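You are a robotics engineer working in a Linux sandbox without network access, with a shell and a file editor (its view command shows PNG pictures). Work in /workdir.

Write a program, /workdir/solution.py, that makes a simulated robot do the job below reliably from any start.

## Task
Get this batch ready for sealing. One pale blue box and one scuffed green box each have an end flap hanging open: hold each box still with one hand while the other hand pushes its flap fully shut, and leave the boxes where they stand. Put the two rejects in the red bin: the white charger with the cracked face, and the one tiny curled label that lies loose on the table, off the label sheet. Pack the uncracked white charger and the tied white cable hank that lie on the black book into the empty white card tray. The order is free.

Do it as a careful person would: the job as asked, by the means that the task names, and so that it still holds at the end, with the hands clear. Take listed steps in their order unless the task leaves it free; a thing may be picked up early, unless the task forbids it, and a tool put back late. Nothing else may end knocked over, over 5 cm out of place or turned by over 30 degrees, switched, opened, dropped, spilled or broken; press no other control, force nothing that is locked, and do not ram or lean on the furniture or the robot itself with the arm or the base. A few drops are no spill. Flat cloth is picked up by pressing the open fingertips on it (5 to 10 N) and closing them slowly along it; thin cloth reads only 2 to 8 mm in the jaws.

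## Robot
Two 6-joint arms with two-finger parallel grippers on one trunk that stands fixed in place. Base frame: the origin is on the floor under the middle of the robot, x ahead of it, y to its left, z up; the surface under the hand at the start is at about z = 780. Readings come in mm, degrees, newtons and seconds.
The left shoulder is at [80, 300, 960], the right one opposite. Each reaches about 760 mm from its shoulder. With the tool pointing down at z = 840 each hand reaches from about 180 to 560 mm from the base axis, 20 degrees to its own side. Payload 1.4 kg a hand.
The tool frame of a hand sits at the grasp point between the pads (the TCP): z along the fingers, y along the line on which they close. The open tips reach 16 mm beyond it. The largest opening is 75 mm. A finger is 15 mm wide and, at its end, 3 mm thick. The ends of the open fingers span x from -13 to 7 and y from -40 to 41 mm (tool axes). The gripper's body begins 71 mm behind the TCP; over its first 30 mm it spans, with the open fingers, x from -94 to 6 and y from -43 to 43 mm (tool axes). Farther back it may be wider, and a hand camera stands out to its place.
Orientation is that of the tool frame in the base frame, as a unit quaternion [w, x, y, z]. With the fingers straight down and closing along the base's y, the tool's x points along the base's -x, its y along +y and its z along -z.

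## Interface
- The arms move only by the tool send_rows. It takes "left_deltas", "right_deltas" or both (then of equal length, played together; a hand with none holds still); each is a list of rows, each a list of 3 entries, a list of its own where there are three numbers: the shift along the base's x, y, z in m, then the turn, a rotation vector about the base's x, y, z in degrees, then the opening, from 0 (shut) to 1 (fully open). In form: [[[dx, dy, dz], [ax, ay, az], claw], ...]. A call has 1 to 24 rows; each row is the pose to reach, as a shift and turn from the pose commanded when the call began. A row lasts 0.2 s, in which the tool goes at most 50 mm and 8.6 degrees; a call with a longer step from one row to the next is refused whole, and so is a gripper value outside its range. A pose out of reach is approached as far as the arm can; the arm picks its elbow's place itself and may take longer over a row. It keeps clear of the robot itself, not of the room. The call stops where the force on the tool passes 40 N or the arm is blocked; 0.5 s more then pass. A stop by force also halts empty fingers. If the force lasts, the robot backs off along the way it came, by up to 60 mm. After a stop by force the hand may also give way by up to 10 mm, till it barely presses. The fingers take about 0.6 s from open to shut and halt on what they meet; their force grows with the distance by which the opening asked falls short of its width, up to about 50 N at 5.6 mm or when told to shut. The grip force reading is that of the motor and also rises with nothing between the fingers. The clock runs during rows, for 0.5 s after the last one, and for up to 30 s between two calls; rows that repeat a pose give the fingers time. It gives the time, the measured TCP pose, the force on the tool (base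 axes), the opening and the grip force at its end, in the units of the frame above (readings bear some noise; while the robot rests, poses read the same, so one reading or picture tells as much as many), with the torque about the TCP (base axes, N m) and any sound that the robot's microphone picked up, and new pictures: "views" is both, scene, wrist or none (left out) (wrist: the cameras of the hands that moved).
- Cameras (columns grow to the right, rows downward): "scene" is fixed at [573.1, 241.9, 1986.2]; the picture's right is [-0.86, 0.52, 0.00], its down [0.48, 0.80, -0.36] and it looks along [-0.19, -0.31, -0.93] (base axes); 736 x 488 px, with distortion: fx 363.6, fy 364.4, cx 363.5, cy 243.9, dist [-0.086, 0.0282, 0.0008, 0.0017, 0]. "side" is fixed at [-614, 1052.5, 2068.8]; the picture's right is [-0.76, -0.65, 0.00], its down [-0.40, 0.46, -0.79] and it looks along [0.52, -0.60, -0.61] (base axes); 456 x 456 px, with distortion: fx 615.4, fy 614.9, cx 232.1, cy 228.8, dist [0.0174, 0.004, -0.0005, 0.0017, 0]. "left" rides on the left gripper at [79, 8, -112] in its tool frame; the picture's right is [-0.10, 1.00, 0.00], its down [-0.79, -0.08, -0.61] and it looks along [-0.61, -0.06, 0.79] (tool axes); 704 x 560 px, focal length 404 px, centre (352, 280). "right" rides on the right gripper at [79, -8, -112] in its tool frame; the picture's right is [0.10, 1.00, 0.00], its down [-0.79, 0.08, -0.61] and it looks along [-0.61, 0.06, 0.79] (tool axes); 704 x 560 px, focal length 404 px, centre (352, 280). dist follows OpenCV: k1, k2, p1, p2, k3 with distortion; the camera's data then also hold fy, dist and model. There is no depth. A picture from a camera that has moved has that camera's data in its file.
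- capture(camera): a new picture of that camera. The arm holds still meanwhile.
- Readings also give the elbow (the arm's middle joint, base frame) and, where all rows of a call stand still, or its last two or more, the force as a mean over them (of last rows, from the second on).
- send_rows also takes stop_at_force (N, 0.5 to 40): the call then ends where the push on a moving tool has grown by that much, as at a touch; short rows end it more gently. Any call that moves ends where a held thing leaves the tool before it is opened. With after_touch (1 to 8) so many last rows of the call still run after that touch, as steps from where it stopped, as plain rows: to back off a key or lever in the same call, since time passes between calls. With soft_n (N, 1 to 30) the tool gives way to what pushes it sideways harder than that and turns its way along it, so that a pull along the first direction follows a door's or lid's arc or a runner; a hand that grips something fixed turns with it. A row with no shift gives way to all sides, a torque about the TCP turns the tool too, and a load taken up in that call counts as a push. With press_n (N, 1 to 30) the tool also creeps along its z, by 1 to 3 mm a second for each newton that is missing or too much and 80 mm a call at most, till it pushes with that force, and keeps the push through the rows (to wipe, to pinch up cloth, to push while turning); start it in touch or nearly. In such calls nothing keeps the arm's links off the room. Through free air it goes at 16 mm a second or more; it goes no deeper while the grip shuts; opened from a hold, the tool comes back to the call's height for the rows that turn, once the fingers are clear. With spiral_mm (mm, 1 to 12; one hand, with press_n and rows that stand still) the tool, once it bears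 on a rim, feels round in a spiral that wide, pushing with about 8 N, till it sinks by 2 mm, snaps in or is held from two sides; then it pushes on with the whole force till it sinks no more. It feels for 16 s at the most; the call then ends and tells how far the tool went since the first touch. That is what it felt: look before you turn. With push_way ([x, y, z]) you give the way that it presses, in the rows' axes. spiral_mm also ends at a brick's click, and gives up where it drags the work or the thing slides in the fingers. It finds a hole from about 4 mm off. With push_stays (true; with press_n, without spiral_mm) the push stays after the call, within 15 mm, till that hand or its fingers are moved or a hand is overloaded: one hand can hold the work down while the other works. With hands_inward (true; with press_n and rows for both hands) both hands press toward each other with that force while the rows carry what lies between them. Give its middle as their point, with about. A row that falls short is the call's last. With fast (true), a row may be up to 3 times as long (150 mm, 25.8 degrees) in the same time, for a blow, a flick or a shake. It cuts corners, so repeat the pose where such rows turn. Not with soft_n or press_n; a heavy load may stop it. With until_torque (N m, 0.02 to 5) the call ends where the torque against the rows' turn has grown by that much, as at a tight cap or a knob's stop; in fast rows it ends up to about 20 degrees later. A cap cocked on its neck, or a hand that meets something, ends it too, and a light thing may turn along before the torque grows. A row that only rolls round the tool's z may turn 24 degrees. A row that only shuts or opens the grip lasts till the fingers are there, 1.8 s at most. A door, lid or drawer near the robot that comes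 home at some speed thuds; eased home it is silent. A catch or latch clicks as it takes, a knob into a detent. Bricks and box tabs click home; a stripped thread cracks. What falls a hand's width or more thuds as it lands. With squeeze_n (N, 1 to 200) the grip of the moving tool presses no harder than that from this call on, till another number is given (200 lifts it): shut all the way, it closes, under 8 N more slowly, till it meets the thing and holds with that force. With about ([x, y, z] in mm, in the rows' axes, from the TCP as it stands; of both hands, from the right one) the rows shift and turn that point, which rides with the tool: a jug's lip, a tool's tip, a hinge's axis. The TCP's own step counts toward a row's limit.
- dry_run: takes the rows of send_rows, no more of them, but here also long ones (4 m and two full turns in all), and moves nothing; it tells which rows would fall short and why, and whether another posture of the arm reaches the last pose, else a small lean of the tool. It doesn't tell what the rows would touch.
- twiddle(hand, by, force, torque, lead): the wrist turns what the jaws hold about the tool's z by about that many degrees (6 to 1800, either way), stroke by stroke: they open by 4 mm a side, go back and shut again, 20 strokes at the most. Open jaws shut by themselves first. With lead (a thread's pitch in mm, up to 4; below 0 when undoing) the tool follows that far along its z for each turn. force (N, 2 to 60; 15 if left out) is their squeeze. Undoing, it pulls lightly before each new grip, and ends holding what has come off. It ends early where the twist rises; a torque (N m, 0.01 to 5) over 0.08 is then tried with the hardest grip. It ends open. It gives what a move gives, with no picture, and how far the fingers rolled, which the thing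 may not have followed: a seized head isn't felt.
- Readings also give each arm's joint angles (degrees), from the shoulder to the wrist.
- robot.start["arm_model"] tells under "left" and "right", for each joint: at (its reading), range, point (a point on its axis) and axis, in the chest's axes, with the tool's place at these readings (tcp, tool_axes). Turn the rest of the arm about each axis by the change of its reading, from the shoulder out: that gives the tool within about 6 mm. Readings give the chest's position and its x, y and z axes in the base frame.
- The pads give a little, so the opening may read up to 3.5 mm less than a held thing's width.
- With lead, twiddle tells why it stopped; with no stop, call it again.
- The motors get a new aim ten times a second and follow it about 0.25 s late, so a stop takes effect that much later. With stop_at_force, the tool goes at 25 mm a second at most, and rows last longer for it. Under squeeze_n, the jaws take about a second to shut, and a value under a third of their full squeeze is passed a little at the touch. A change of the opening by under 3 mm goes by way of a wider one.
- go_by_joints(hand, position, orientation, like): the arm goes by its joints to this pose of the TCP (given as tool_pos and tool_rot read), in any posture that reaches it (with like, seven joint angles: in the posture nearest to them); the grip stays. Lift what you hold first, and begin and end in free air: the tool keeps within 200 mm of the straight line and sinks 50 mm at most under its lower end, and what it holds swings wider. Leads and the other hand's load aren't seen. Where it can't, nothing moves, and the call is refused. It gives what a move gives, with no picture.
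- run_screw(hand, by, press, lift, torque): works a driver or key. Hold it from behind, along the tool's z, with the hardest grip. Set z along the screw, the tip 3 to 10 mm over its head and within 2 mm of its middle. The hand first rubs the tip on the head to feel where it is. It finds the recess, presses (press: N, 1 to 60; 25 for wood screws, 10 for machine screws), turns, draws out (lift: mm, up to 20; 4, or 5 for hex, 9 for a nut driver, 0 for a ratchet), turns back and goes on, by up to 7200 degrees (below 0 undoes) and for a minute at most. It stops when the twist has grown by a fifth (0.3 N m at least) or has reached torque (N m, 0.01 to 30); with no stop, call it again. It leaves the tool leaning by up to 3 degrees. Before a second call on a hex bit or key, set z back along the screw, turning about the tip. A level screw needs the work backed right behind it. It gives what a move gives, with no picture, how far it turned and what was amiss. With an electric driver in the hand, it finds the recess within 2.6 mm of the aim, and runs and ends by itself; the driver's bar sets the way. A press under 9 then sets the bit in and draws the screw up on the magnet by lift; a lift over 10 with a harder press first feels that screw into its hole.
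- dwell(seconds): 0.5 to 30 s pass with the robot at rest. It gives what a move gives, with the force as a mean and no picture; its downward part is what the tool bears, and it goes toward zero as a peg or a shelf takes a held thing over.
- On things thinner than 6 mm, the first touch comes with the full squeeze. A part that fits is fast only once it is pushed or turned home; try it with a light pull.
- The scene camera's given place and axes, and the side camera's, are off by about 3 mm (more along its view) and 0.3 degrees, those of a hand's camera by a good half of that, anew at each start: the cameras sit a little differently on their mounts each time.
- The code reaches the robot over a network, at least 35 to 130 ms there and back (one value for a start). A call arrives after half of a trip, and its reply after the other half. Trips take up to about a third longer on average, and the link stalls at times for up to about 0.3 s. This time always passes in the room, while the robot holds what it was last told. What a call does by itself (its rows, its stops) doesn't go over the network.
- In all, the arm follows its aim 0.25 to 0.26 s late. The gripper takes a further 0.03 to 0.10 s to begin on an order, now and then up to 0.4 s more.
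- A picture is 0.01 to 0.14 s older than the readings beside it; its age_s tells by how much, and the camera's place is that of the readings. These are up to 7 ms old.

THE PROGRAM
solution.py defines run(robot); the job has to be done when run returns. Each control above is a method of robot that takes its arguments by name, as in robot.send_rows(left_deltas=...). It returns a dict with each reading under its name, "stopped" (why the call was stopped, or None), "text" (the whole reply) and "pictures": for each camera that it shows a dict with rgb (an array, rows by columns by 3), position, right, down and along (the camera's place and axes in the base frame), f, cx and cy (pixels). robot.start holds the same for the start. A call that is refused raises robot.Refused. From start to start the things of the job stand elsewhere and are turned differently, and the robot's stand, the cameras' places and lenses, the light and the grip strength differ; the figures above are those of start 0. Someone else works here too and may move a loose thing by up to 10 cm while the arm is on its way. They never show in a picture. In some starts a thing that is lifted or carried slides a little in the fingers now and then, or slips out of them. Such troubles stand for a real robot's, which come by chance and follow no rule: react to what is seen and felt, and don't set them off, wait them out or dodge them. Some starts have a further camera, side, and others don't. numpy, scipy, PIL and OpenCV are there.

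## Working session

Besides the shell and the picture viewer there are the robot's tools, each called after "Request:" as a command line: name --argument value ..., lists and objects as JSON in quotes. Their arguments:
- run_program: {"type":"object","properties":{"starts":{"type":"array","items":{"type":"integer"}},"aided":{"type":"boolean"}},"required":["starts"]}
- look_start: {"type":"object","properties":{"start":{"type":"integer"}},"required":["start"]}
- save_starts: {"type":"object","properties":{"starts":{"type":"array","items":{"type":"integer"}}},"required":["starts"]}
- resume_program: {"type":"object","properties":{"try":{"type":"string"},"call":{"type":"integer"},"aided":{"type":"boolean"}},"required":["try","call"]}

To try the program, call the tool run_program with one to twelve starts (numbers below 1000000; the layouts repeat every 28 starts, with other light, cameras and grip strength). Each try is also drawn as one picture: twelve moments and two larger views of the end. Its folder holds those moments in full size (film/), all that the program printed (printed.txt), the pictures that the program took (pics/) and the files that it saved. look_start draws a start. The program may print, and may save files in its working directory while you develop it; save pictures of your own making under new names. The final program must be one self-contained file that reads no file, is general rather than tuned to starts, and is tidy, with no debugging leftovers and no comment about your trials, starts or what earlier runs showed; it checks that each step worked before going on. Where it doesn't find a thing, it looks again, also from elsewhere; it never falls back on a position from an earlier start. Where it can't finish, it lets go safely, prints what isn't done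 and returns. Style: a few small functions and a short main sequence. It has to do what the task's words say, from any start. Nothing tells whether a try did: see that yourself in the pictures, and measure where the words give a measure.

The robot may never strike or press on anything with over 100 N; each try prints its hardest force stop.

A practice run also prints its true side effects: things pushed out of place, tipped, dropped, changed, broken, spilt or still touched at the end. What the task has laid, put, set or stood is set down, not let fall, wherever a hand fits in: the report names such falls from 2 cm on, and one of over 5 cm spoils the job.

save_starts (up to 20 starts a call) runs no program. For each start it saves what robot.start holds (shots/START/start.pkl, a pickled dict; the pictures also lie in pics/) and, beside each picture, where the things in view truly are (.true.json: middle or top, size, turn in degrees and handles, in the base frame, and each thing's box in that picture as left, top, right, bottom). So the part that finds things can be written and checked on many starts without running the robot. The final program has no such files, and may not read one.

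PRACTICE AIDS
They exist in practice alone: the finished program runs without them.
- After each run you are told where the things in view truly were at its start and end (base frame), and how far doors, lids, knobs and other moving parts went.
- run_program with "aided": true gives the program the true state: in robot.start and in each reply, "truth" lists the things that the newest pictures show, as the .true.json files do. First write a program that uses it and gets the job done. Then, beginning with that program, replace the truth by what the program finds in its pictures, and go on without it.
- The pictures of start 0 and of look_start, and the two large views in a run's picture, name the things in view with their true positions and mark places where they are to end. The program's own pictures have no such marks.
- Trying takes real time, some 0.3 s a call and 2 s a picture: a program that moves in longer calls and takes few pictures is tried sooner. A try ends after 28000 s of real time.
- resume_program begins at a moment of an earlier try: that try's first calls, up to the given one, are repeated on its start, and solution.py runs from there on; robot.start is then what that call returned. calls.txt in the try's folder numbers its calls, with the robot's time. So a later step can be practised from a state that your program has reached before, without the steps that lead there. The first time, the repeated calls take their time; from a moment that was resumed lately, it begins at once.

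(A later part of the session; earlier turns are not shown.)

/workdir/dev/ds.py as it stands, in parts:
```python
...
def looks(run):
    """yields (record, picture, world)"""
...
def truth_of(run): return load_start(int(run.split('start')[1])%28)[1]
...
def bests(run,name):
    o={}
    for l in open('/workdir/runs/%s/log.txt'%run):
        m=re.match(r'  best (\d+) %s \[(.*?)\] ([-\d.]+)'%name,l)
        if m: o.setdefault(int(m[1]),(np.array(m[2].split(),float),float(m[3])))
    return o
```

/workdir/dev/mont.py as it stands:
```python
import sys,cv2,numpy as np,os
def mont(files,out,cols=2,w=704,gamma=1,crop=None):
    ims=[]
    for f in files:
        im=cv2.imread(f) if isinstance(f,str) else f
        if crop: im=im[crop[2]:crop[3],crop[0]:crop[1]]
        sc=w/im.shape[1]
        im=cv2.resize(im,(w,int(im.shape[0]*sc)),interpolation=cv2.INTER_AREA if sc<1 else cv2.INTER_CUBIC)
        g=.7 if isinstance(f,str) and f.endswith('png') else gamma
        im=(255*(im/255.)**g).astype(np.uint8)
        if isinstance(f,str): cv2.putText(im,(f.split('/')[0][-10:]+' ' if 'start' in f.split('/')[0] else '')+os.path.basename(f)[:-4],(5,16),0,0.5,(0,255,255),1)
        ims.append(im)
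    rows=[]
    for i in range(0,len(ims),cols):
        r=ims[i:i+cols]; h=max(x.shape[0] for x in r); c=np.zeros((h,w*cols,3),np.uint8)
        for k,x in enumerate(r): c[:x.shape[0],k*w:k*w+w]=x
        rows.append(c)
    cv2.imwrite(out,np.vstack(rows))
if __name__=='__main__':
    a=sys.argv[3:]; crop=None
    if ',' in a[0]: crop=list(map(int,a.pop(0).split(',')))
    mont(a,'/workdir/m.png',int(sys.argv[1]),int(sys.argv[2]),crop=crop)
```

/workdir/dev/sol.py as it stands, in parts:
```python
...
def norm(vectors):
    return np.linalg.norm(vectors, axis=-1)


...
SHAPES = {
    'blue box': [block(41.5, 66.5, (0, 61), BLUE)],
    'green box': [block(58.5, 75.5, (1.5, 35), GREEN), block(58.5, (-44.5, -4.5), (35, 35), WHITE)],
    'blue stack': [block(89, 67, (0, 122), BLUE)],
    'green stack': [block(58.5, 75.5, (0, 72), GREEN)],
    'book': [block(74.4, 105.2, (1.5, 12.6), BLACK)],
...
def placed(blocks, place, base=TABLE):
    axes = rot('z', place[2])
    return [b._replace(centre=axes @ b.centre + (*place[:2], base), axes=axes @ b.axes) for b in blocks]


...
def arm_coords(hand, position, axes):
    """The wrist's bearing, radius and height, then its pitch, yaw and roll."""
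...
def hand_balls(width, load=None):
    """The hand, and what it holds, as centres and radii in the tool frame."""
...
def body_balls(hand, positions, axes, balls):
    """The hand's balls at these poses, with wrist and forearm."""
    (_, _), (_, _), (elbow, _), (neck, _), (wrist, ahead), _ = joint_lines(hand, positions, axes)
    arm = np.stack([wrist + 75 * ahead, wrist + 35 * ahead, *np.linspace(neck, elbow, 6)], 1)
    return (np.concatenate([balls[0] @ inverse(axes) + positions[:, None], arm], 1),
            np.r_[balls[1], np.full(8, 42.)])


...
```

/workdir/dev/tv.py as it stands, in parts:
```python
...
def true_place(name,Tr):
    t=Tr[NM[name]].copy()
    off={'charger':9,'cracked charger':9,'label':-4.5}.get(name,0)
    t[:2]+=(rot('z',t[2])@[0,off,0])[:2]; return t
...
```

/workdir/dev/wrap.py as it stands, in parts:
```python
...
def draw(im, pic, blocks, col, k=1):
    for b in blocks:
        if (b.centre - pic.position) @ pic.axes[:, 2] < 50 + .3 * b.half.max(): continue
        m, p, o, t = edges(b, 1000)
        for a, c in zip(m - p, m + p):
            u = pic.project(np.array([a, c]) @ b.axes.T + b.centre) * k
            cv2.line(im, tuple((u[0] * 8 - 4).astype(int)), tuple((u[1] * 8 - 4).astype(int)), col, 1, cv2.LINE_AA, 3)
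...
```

View /workdir/m.png

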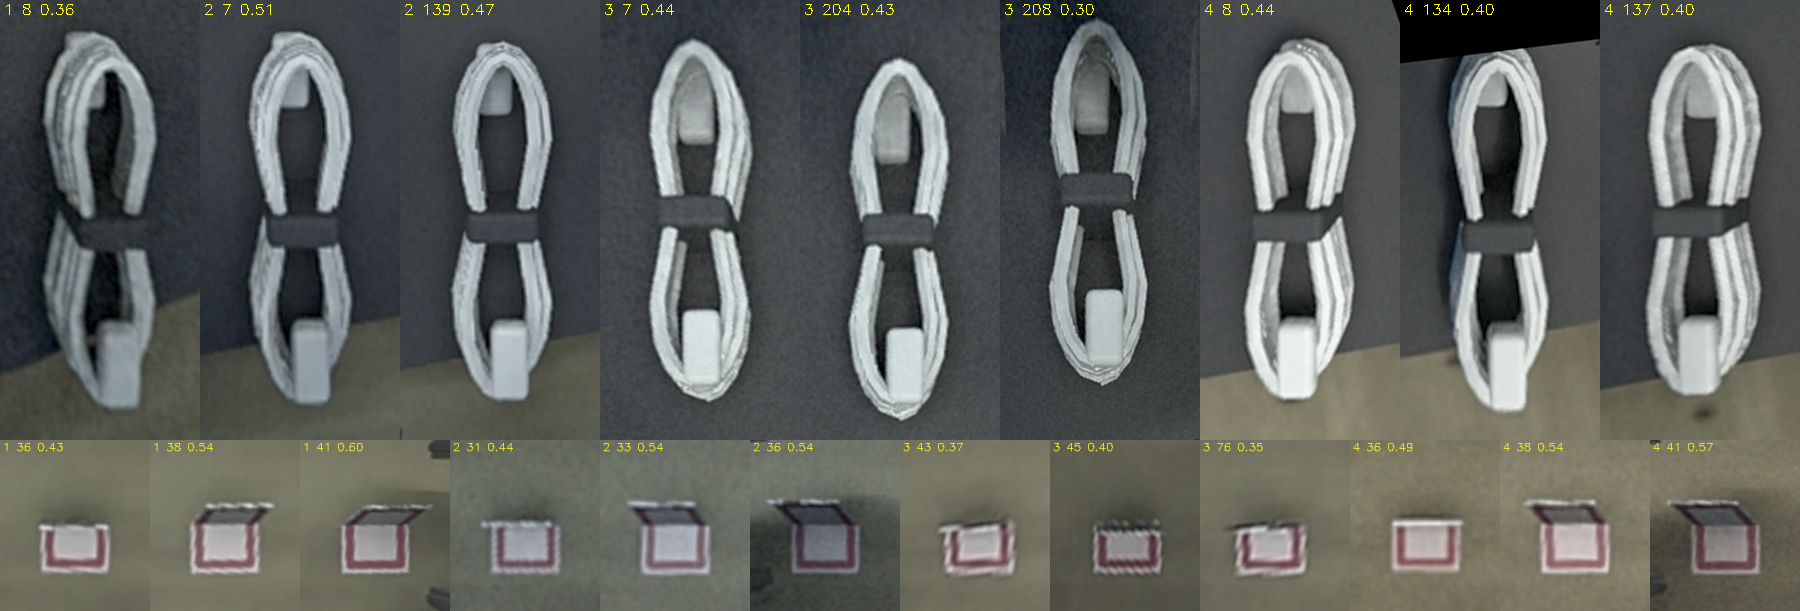

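```bash
cd /workdir/dev; cat > t8.py <<'E'
from ds import *
ims=[]
for run in ('011_start1','011_start2','011_start3','011_start4'):
    Tr=truth_of(run); B=bests(run,'bin'); t=true_place('bin',Tr); k=0; prev=None
    L=list(looks(run)); sur=[l['n'] for l,g in L if l['cam']=='right'][3]
    for l,get in L:
        if l['cam']=='right' and (l['n']==sur or l['n'] in B) and k<3:
            p,W=get(); k+=1; im=(255*(p.rgb[...,::-1]/255)**.6).astype(np.uint8).copy(); draw(im,p,placed(SHAPES['bin'],t),(0,255,255)); cv2.putText(im,'%s %d'%(run[-1],l['n']),(3,14),0,.5,(0,255,255)); ims.append(im[:430])
mont(ims,'/workdir/m.png',3,620)
E
python3 t8.py; cd ../runs; grep -n "would meet" 011_*/log.txt | cut -c1-100 | head -3; sed -n '/> set_down right bin/,/> pick_up left/p' 011_start4/log.txt | cut -c1-170 | grep -v "^  look" | head -75
```

```text
011_start3/log.txt:338:   237 399.0 r 2 [ 544.4 -111.4  864.4] err [ -3.2 -11.9  26.3] 0.7 F [-2.  -
011_start3/log.txt:339:   238 399.8 r 1 [ 544.4 -111.4  864.4] err [ -2.4 -10.4  26.2] 0.9 F [-0.5  
011_start3/log.txt:340:   239 400.6 r 1 [ 544.4 -111.4  864.4] err [ -2.5 -10.4  26.2] 0.8 F [ 0.2 -
> set_down right bin @48
  plan_set_down right bin [ 468.6 -610.5  801.5] head 53 tilt -0 lean 0 w 16 cost 5 slack 11 0.6s
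    49 106.4 r 10 [ 414.3 -576.2  966.5] err [ 3.5 -1.   7.1] 1.7 F [-0.3  1.  -0.2] w 0.0  
    50 107.3 r 1 [ 414.3 -576.2  966.5] err [ 1.5  0.3 -0.2] 0.2 F [ 5.  -3.6  2.4] w 0.0  
  best 51 bin [ 500.1 -605.3  148.4] 0.49 d [ -2.8 -24.2 185. ] 1.3s
  best 51 bin [ 500.8 -602.3  147.2] 0.39 d [ -2.1 -21.2 183.9] 0.2s
    52 110.5 r 2 [ 427.7 -584.6  941.5] err [-3.7  2.8  1.9] 0.8 F [-2.1  0.6 -0.6] w 0.0  
    53 111.3 r 1 [ 427.7 -584.6  941.5] err [ 0.3 -0.5  0.2] 0.3 F [-4.3  4.  -1.4] w 0.0  
  best 54 bin [ 497.3 -601.2  146.1] 0.36 d [ -7.6 -18.8 182.7] 1.3s
  best 54 bin [ 508.8 -586.9  -33.1] 0.30 d [ 3.8 -4.5  3.5] 0.2s
    55 114.6 r 1 [ 437.9 -591.2  929.5] err [ 0.2 -0.9 -0. ] 0.3 F [ 3.4 -2.4  1.8] w 0.0 G 
    56 115.8 r 1 [ 449.6 -598.1  897.5] err [-12.1   6.1  27.1] 0.7 F [-4.9  2.6 -2.1] w 0.0 G ["stopped in row 3 (right hand): the force on the tool changed by as much a
    57 116.8 r 1 [ 437.5 -592.   924.6] err [ 0.7 -1.  -0.4] 0.5 F [ 4.1 -2.5  1.6] w 16.1  ['heard: thud']
    58 118.3 r 1 [ 437.5 -592.   959.6] err [ -1.    0.7 -22.4] 0.4 F [-3.   1.8 -2.6] w 16.1  ['right hand out of reach, approached as far as the arm can: row 4 (row 4: 
    59 119.1 r 1 [ 437.5 -592.   959.6] err [ -0.9  -0.1 -19.9] 0.6 F [-6.9  4.7 -3.6] w 16.1  ['right hand out of reach, approached as far as the arm can: row 1 (row 1: 
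    60 120.0 r 1 [ 437.5 -592.   959.6] err [ -0.4   0.1 -19.4] 0.7 F [ 1.2 -0.9 -1.2] w 16.1  ['right hand out of reach, approached as far as the arm can: row 1 (row 1: 
    61 120.9 r 1 [ 437.5 -592.   959.6] err [ -2.2   2.4 -19.8] 0.7 F [ 0.4 -0.8 -0.9] w 16.1  ['right hand out of reach, approached as far as the arm can: row 1 (row 1: 
    62 121.7 r 1 [ 437.5 -592.   959.6] err [ -3.7   2.9 -19.2] 0.5 F [ 1.4 -1.5 -0.7] w 16.1  ['right hand out of reach, approached as far as the arm can: row 1 (row 1: 
    63 122.5 r 1 [ 437.5 -592.   959.6] err [ -4.4   3.3 -18.5] 0.3 F [-0.4 -0.3 -1.7] w 16.1  ['right hand out of reach, approached as far as the arm can: row 1 (row 1: 
    64 123.4 r 1 [ 437.5 -592.   959.6] err [ -4.    2.4 -13.3] 1.1 F [ 5.6 -3.2  1. ] w 16.1  ['right hand out of reach, approached as far as the arm can: row 1 (row 1: 
    65 124.2 r 1 [ 437.5 -592.   959.6] err [ -4.5   2.9 -13.5] 1.0 F [ 1.  -0.1 -0.2] w 16.1  ['right hand out of reach, approached as far as the arm can: row 1 (row 1: 
    66 125.1 r 1 [ 437.5 -592.   959.6] err [ -4.4   2.9 -13.4] 1.0 F [ 0.7 -0.7 -1.3] w 16.1  ['right hand out of reach, approached as far as the arm can: row 1 (row 1: 
    68 126.5 r 1 [ 421.5 -581.3  966.5] err [ 4.8 -3.2 -5.9] 0.7 F [ 6.6 -2.9  2. ] w 16.1  ['right hand out of reach, approached as far as the arm can: row 3 (row 3: joi
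> pick_up right cracked charger bin @69
  plan_grasp right cracked charger [ 536.6 -360.8  801.7] head 78 tilt -5 lean 4 w 66 cost 11 slack 15 0.2s
    70 129.8 r 11 [ 516.  -356.9  896.7] err [-1.6  0.6 10.3] 0.7 F [-2.  -0.3  0.4] w 66.0  
    71 130.7 r 1 [ 516.  -356.9  896.7] err [-0.  -0.2 -0. ] 0.3 F [-6.2  0.8 -1.3] w 66.0  
  best 72 cracked charger [ 484.1 -423.5  -15.4] 0.48 d [-52.2 -63.2  -3.6] 0.8s
  plan_grasp right cracked charger [ 483.5 -423.8  801.7] head 75 tilt -5 lean -4 w 66 cost 13 slack 33 0.4s
    73 133.4 r 3 [ 481.2 -418.4  896.7] err [ 0.5  2.  -7.9] 0.9 F [ 7.  -0.3  1.2] w 66.0  
    74 134.2 r 1 [ 481.2 -418.4  896.7] err [ 0.  -0.5 -2.5] 0.1 F [6.3 0.2 0.4] w 66.0  
  best 75 cracked charger [ 483.8 -425.4  -12.9] 0.67 d [-0.3 -1.9  2.4] 0.8s
    76 137.2 r 2 [ 483.3 -425.8  842. ] err [ 0.4 -0.2 12.2] 1.4 F [-2.1  1.   0.5] w 66.0  
    77 138.1 r 1 [ 483.3 -425.8  842. ] err [-3.6 -1.4 -4.4] 0.8 F [-4.8  1.  -0.2] w 66.0  
    78 138.9 r 1 [ 483.3 -425.8  842. ] err [-1.7 -0.7 -3.2] 0.6 F [-7.2  0.9 -0.8] w 66.0  
    79 139.7 r 1 [ 483.3 -425.8  842. ] err [ 0.3  0.2 -2.9] 0.4 F [-2.2 -0.1 -0.6] w 66.0  
  best 80 cracked charger [ 482.8 -424.9  -14.4] 0.51 d [-1.   0.5 -1.4] 0.5s
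    81 141.6 r 1 [ 482.3 -425.2  830. ] err [3.6 0.3 8.2] 1.4 F [-8.2 -0.1  0.8] w 66.0 G 
    82 142.6 r 1 [ 482.3 -425.2  830. ] err [ 1.3  0.5 -0.9] 0.2 F [-3.6  0.   1.1] w 66.0 G 
    83 143.8 r 1 [ 482.3 -425.2  815.8] err [1.6 0.6 2.5] 0.2 F [1.2 0.1 1. ] w 66.0 G 
    84 144.7 r 1 [ 482.3 -425.2  815.8] err [ 0.4 -0.3 -0.2] 0.2 F [-0.9 -0.2  0.8] w 66.0 G 
    85 145.9 r 1 [ 482.3 -425.2  801.7] err [-0.6  0.5  0.6] 0.3 F [ 1.2 -0.6  1.8] w 66.0 G 
    86 147.4 r 1 [ 481.7 -424.7  802.2] err [ 0.  -0.3 -1.1] 0.2 F [ 1.5 -0.1  2.9] w 46.5  
    87 150.5 r 4 [ 479.9 -419.8  896.7] err [ -6.6  -0.9 -14.2] 2.2 F [-0.2 -0.2 -2.7] w 46.2  
  best 88 cracked charger [ 484.1 -422.5 -152.8] 0.16 d  0.6s
> set_down right bin @88
  plan_set_down right bin [ 504.1 -632.8  811.9] head 55 tilt -0 lean -16 w 53 cost 9 slack 29 1.0s
    89 155.1 r 10 [ 471.4 -611.2  976.9] err [ 1.8  2.4 11.1] 1.3 F [0.9 0.1 0.8] w 46.2  
    90 155.9 r 1 [ 471.4 -611.2  976.9] err [ 2.4 -0.3  5.3] 0.9 F [0.9 1.2 1.3] w 46.2  
  best 91 bin [ 498.9 -605.6  148.6] 0.32 d [-11.8 -21.6 183.2] 1.2s
  best 91 bin [ 503.5 -598.6  146.9] 0.31 d [ -7.2 -14.7 181.6] 0.2s
    92 159.1 r 2 [ 485.3 -617.3  951.9] err [-2.3  0.7 -1.2] 0.7 F [-4.8  1.7 -1. ] w 46.2  
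  best 93 bin [ 458.7 -664.8  148. ] 0.34 d [-53.9 -82.9 181.4] 1.4s
  best 93 bin [ 508.1 -585.4  148.2] 0.32 d [ -4.5  -3.4 181.6] 0.2s
    94 162.6 r 1 [ 489.6 -620.4  939.9] err [-0.1 -0.3 -3.9] 0.4 F [ 5.9 -2.5  1.7] w 46.2 G 
    95 164.2 r 1 [ 501.3 -627.4  907.9] err [-7.7  5.6 12.8] 0.9 F [ 7.4 -4.5  1.9] w 46.2 G ["stopped in row 5 (right hand): the force on the tool changed by as much as 
    96 165.2 r 1 [ 493.6 -621.8  920.7] err [ 0.8 -1.3 -0. ] 0.4 F [ 4.5 -2.9  1.3] w 53.4  
    97 167.3 r 1 [ 493.6 -621.8  955.7] err [ 0.8 -0.8  9.7] 1.2 F [-9.7  5.1 -3.4] w 53.4  
    98 168.1 r 1 [ 493.6 -621.8  955.7] err [1.3 0.2 2.9] 0.2 F [ 1.7 -0.3  0.4] w 53.4  
   100 170.0 r 1 [ 473.1 -610.4  976.9] err [ -0.6   1.  -12.7] 1.7 F [10.1 -5.8  3. ] w 53.4  
> pick_up left charger tray @101
```

View /workdir/m.png

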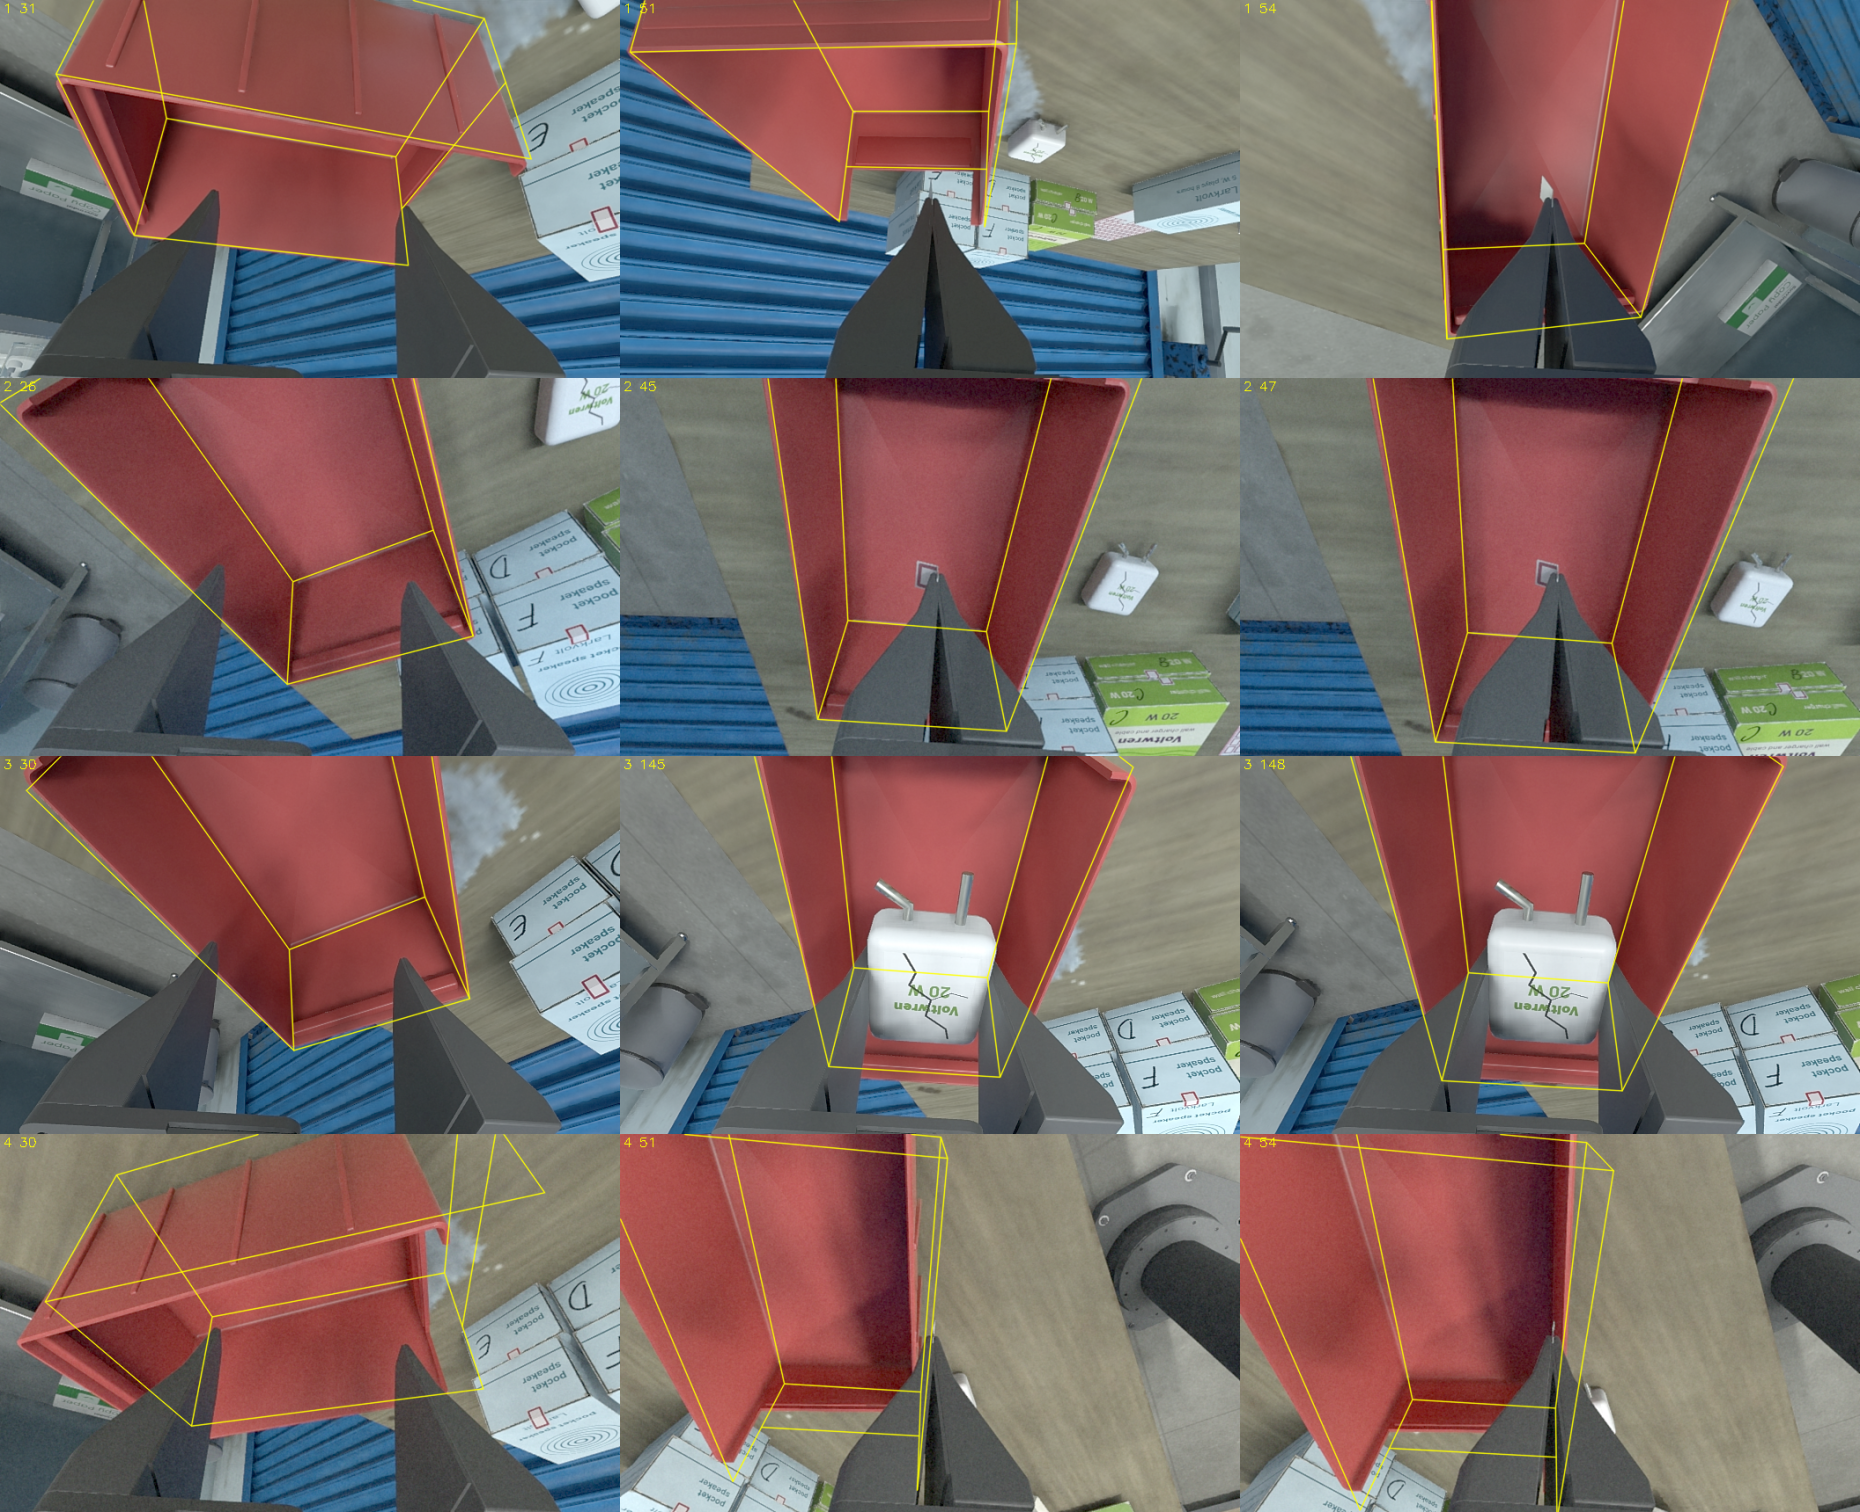

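```bash
cd /workdir/runs; sed -n '/> shut_flap blue/,$p' 011_start3/log.txt | cut -c1-150 | grep -v "^  look\|best" | awk 'NR<12 || NR>18' | head -42; echo; sed -n '/> shut_flap blue/,/> shut_flap green/p' 011_start4/log.txt | cut -c1-150 | grep -v "^  look" | tail -32; cd ../dev; cat > t8.py <<'E'
from ds import *
L=[(l,g) for l,g in looks('011_start3') if l['n']>228]
last={}
for l,g in L[:5]:
    last[l['cam']]=l['arm']
    if len(last)==2:
        B=[body_balls(h,a['reading'][0][None],a['reading'][1][None],hand_balls(a['width'])) for h,a in last.items()]
        d=norm(B[0][0][0][:,None]-B[1][0][0][None])-B[0][1][:,None]-B[1][1][None]; i,j=np.unravel_index(d.argmin(),d.shape)
        print(l['n'],list(last),d.min(),i,j,len(B[0][1]),B[0][0][0][i],B[1][0][0][j],[arm_coords(h,*a['reading']) for h,a in last.items()], [ (k-len(B[0][1]),round(x)) for k,x in enumerate(d.min(1)) if x<d.min()+25][-12:],[ (k-len(B[0][1]),round(x)) for k,x in enumerate(d.min(0)) if x<d.min()+25][-12:])
E
python3 t8.py; ls ../runs/011_start3/film
```

```text
> shut_flap blue box @226
   227 370.0 l 19 [104.3 551.4 978.7] err [ 2.3  3.9 10.2] 1.3 F [0.7 3.3 2.4] w 38.2  
   228 370.8 l 1 [104.3 551.4 978.7] err [ 0.2 -2.4  1.1] 0.4 F [1.6 4.3 2.6] w 38.2  
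   229 373.8 r 12 [ 104.3 -551.4  978.7] err [ 2.7 -1.4 -0.9] 0.2 F [ 1.1 -3.9  1.8] w 53.1  
  plan_push left blue box [ 438.9 -111.2  840. ] head 40 tilt 45 lean -20 w 0 cost 12 slack 17 0.5s
  plan_hold right blue box [ 544.9 -111.4  864.4] head 60 tilt 30 lean 0 w 24 cost 12 slack 45 0.6s
  plan_push right blue box [ 441.4 -110.2  842. ] head -80 tilt 5 lean 30 w 0 cost 10 slack 12 0.5s
  plan_hold left blue box [516.4 -99.5 862.1] head -75 tilt 50 lean 0 w 24 cost 13 slack 44 0.2s
  plan_push left blue box [ 438.9 -111.2  840. ] head 40 tilt 45 lean -20 w 0 cost 12 slack 17 0.5s
   231 385.2 l 40 [ 326.4 -130.   872.4] err [0.1 0.6 0.9] 0.6 F [ 0.8 -1.6  0.4] w 0.0  
  plan_hold right blue box [ 543.8 -112.2  864.4] head 60 tilt 30 lean 0 w 24 cost 12 slack 45 0.7s
   242 403.1 r 1 [ 544.4 -111.4  864.4] err [ -2.6 -10.3  25.9] 0.8 F [-0.3 -0.8  1.4] w 24.2  ['right hand out of reach, approached as far as the arm
   243 403.9 r 1 [ 544.4 -111.4  864.4] err [ -2.6 -10.3  25.8] 0.8 F [0.4 0.1 1.5] w 24.2  ['right hand out of reach, approached as far as the arm ca
   244 404.7 r 1 [ 544.4 -111.4  864.4] err [ -2.7 -10.3  25.8] 0.8 F [-0.4 -1.4  2.1] w 24.2  ['right hand out of reach, approached as far as the arm
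   245 405.4 r 1 [ 544.4 -111.4  864.4] err [ -2.7 -10.3  25.7] 0.8 F [-0.9 -0.5  1. ] w 24.2  ['right hand out of reach, approached as far as the arm
   247 407.9 r 14 [ 541.3 -122.2  889.9] err [-0.1  0.1 -1.1] 0.2 F [-1.   0.   1.9] w 24.2 G ["right hand out of reach, approached as far as the arm 
   248 410.5 l 2 [ 374.8 -111.3  802.4] err [-2.4 -4.9  5.3] 1.1 F [ 0.  -0.7  2.9] w 0.0  
   249 411.2 l 1 [ 374.8 -111.3  802.4] err [-1.   0.8 -3.6] 0.5 F [-1.3  3.8  0.8] w 0.0  
   250 412.0 l 1 [ 374.8 -111.3  802.4] err [-0.2  1.2 -2.3] 0.5 F [-2.6  5.   0.7] w 0.0  
   252 415.3 l 3 [ 386.4 -109.7  810.4] err [ 0.8  1.7 -2.9] 0.8 F [-4.2  7.3 -0.8] w 0.0 G 
   253 417.3 l 3 [ 404.5 -109.7  829.7] err [-0.8  2.2 -6.4] 0.8 F [-2.   1.7 -2. ] w 0.0 G 
   254 418.9 l 2 [ 420.6 -109.7  837.3] err [ 0.8 -2.8  9.5] 1.0 F [-2.2  3.9 -1.3] w 0.0 G 
   255 420.5 l 2 [ 438.1 -109.7  840. ] err [-2.5 -2.4  7. ] 0.7 F [-5.   6.1  3. ] w 0.0 G 
   257 421.6 l 1 [ 438.6 -109.7  840. ] err [ 0.1 -3.   7.2] 0.9 F [-7.3  9.8  2.1] w 0.0 G 
   258 422.6 l 1 [ 441.7 -109.7  840. ] err [ 3.4 -2.2  3.1] 1.3 F [-6.5  9.2  3. ] w 0.0 G ['heard: thud']
   259 423.4 l 1 [ 423.1 -109.7  840. ] err [  5.   12.9 -25.2] 3.2 F [  6.7 -11.1  -1.3] w 0.0  
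   260 424.2 l 1 [ 423.1 -109.7  840. ] err [-2.   0.2 -4.7] 0.8 F [-0.9  4.6 -1.6] w 0.0  
   261 426.4 l 1 [ 325.7 -128.6  872.4] err [ 31.3   3.6 -14.3] 0.9 F [ 1.2 -2.2 -2.1] w 0.0  ['left hand out of reach, approached as far as the arm c
   263 428.5 r 1 [ 528.3 -139.3  929.4] err [ -2.    1.8 -16. ] 1.6 F [-1.8 -0.1 -2.2] w 24.2  
   264 429.3 r 1 [ 528.3 -139.3  929.4] err [-0.6 -0.1  1. ] 0.3 F [-8.1 -1.9 -3.7] w 24.2  
> shut_flap green box @264
!! shut_flap green box the left hand finds no free way
   265 430.5 l 1 [ 358.1 -122.8  900. ] err [-0.4  0.6 -3.1] 0.3 F [-0.3  1.4 -3.4] w 0.0  
   266 431.3 r 1 [ 528.1 -139.2  931.8] err [ 0.1 -0.   0.1] 0.0 F [-2.2  0.1 -1.7] w 24.2  
> shut_flap green box @266
!! shut_flap green box the left hand finds no free way
   267 432.1 l 1 [ 357.6 -122.4  900. ] err [-0.  -0.1 -2.9] 0.0 F [ 0.2  0.8 -2.5] w 0.0  
   268 432.9 r 1 [ 528.2 -139.3  932. ] err [ 0.1 -0.   0.1] 0.0 F [-1.2  0.4 -1.4] w 24.2  
> shut_flap green box @268
!! shut_flap green box the left hand finds no free way
   269 433.7 l 1 [ 357.6 -122.5  900. ] err [-0.  -0.1 -2.7] 0.0 F [ 0.1 -0.7 -2.1] w 0.0  ['left hand out of reach, approached as far as the arm can:
   270 434.5 r 1 [ 528.3 -139.3  932.2] err [ 0.  -0.1  0. ] 0.0 F [-1.8 -0.6 -2. ] w 24.2  

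!! plan_hold left blue box the left hand has no way there
  plan_push left blue box [ 492.9 -201.3  838.2] head -0 tilt 50 lean -30 w 0 cost 11 slack 43 0.1s
   237 405.5 l 44 [ 375.7 -178.8  870.7] err [-1.1  1.5  2.2] 0.7 F [-2.5  5.7  0.6] w 0.0  
  best 238 blue box [ 565.3 -207.2  -90.3] 0.33 d [-8.1  0.  -0.3] 1.4s
  best 238 blue box [ 564.7 -208.6  -92.2] 0.33 d [-8.7 -1.4 -2.2] 0.2s
  plan_hold right blue box [ 558.9 -215.6  864. ] head -90 tilt -0 lean 0 w 24 cost 6 slack 8 0.2s
   239 412.8 r 23 [ 528.3 -218.1  929. ] err [2.  1.9 3.4] 0.5 F [-12.   -1.4  -2.9] w 24.4  
  best 240 blue box [ 573.  -207.4  -90.3] 0.85 d [0.1 3.5 0.7] 1.4s
   241 416.9 r 2 [ 558.7 -213.   864. ] err [-4.4 -0.6 -0.2] 0.6 F [-9.6 -0.9 -0.4] w 24.4  
   242 417.8 r 1 [ 558.7 -213.   864. ] err [3.3 0.2 1.4] 0.9 F [2.  0.8 0. ] w 24.4  
   243 418.6 r 1 [ 558.7 -213.   864. ] err [ 0.4  0.3 -0.8] 0.1 F [7.8 1.4 1.2] w 24.4  
  best 244 blue box [ 573.8 -206.8  -90.4] 0.69 d [ 1.2  1.2 -0.2] 1.4s
   245 423.7 r 14 [ 558.9 -212.8  861.9] err [ 0.4 -0.1 -8.7] 1.0 F [ 2.2 -1.  12.3] w 24.6 G 
   246 426.6 l 2 [ 428.9 -200.5  800.7] err [-3.5  0.3 -0. ] 0.9 F [-4.3  6.1  1.8] w 0.0  
   247 427.5 l 1 [ 428.9 -200.5  800.7] err [ 1.  -1.3  2.3] 0.7 F [-3.2  5.1  1.9] w 0.0  
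  best 248 blue box [ 495.3 -138.   -21.1] 0.27 d [-77.7  68.5  68.9] 1.3s
  best 248 blue box [ 569.4 -196.7 -155.8] 0.17 d [ -3.6   9.8 -65.7] 0.2s
   249 430.7 l 3 [ 442.  -200.5  808.7] err [ 0.5  1.6 -5. ] 0.4 F [-4.5  6.  -0.3] w 0.0 G 
   250 432.8 l 3 [ 460.1 -200.6  828. ] err [-1.6  0.5 -6.6] 0.4 F [-0.4  0.5 -2.7] w 0.0 G 
   251 434.4 l 2 [ 476.1 -200.6  835.6] err [ 1.1 -1.9  9.5] 0.7 F [-7.6  9.3  0.7] w 0.0 G 
   252 436.0 l 2 [ 493.7 -200.6  838.2] err [-1.1 -4.1 10.5] 0.7 F [-8.8 10.4  0.6] w 0.0 G 
   254 437.5 l 1 [ 495.6 -200.6  838.2] err [ 1.  -4.4 10.1] 1.3 F [-2.4  0.7  4.6] w 0.0 G 
   255 438.7 l 1 [ 499.6 -200.6  838.2] err [-1.3 -4.8  9. ] 0.9 F [-7.9  8.8  4.8] w 0.0 G 
   256 439.9 l 1 [ 501.3 -200.6  838.2] err [-1.9 -5.   8.6] 0.8 F [-9.9  7.2  8.3] w 0.0 G 
   257 440.8 l 1 [ 478.7 -200.6  838.2] err [18.9 -4.6  7.9] 4.8 F [ 5.  -7.5  3.3] w 0.0  
   258 441.6 l 1 [ 478.7 -200.6  838.2] err [ -6.1  19.  -32.2] 6.0 F [0.7 0.4 1.1] w 0.0  
   259 442.4 l 1 [ 478.7 -200.6  838.2] err [ -4.9  10.4 -26.4] 3.6 F [-0.3  1.8 -1.5] w 0.0  
   260 443.3 l 1 [ 478.7 -200.6  838.2] err [-0.1  2.1 -2.2] 0.4 F [ 7.3 -9.9 -2.8] w 0.0  
   261 446.1 l 1 [ 376.4 -178.   870.7] err [-0.8 -7.7  5.2] 0.9 F [0.9 0.1 0. ] w 0.0  
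   263 448.8 r 1 [ 528.5 -214.4  929. ] err [ -6.4  -1.6 -58. ] 4.2 F [-2.9 -0.8 -1.3] w 24.4  
   264 449.9 r 1 [ 528.5 -214.4  929. ] err [-0.2  0.2 -0.6] 0.4 F [ 6.7 -0.4  0. ] w 24.4  
> shut_flap green box @264
236 ['left', 'right'] 35.11375643475533 243 248 249 [ 229.6 -143.9 1090.8] [ 256.4 -244.2 1149.1] [array([-69.1, 475.9,  56.8,   0.6,  47.6, 115.3]), array([ 15.8, 478. , 131.2,  17.3,  18.3,  45.7])] [(-8, 51), (-6, 35)] [(-2, 46), (-1, 35)]
246 ['left', 'right'] 23.78098171641426 243 248 249 [ 229.6 -143.9 1090.8] [ 270.4 -234.8 1132. ] [array([-69.1, 475.9,  56.8,   0.6,  47.6, 115.3]), array([ 17.2, 496. ,  93.4,  18.7,  18.7,  45.2])] [(-8, 33), (-7, 47), (-6, 24)] [(-2, 39), (-1, 24)]
251 ['left', 'right'] 71.99440762914355 243 247 249 [ 272.8 -122.7 1017.1] [ 318.6 -219.9 1130.3] [array([-63.3, 481.5, -16.4,   6.4,  48. , 106.7]), array([ 17.2, 496. ,  93.4,  18.7,  18.7,  45.2])] [(-8, 96), (-6, 72)] [(-3, 83), (-2, 72), (-1, 76)]
256 ['left', 'right'] 36.46918851742748 243 246 249 [ 328.3 -112.3 1061.8] [ 366.7 -204.9 1128.6] [array([-56.9, 510.8,  30.3,  14.8,  46.2,  96.6]), array([ 17.2, 496. ,  93.4,  18.7,  18.7,  45.2])] [(-76, 42), (-75, 52), (-74, 59), (-66, 45), (-65, 54), (-64, 61), (-56, 51), (-55, 59), (-46, 59), (-8, 37), (-7, 55), (-6, 36)] [(-38, 49), (-37, 46), (-29, 61), (-28, 45), (-27, 42), (-19, 61), (-18, 45), (-17, 42), (-5, 60), (-4, 39), (-3, 36), (-2, 44)]
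00_0s.png
01_26s.png
02_55s.png
03_75s.png
04_99s.png
05_127s.png
06_154s.png
07_193s.png
08_243s.png
09_300s.png
10_354s.png
11_434s.png
```

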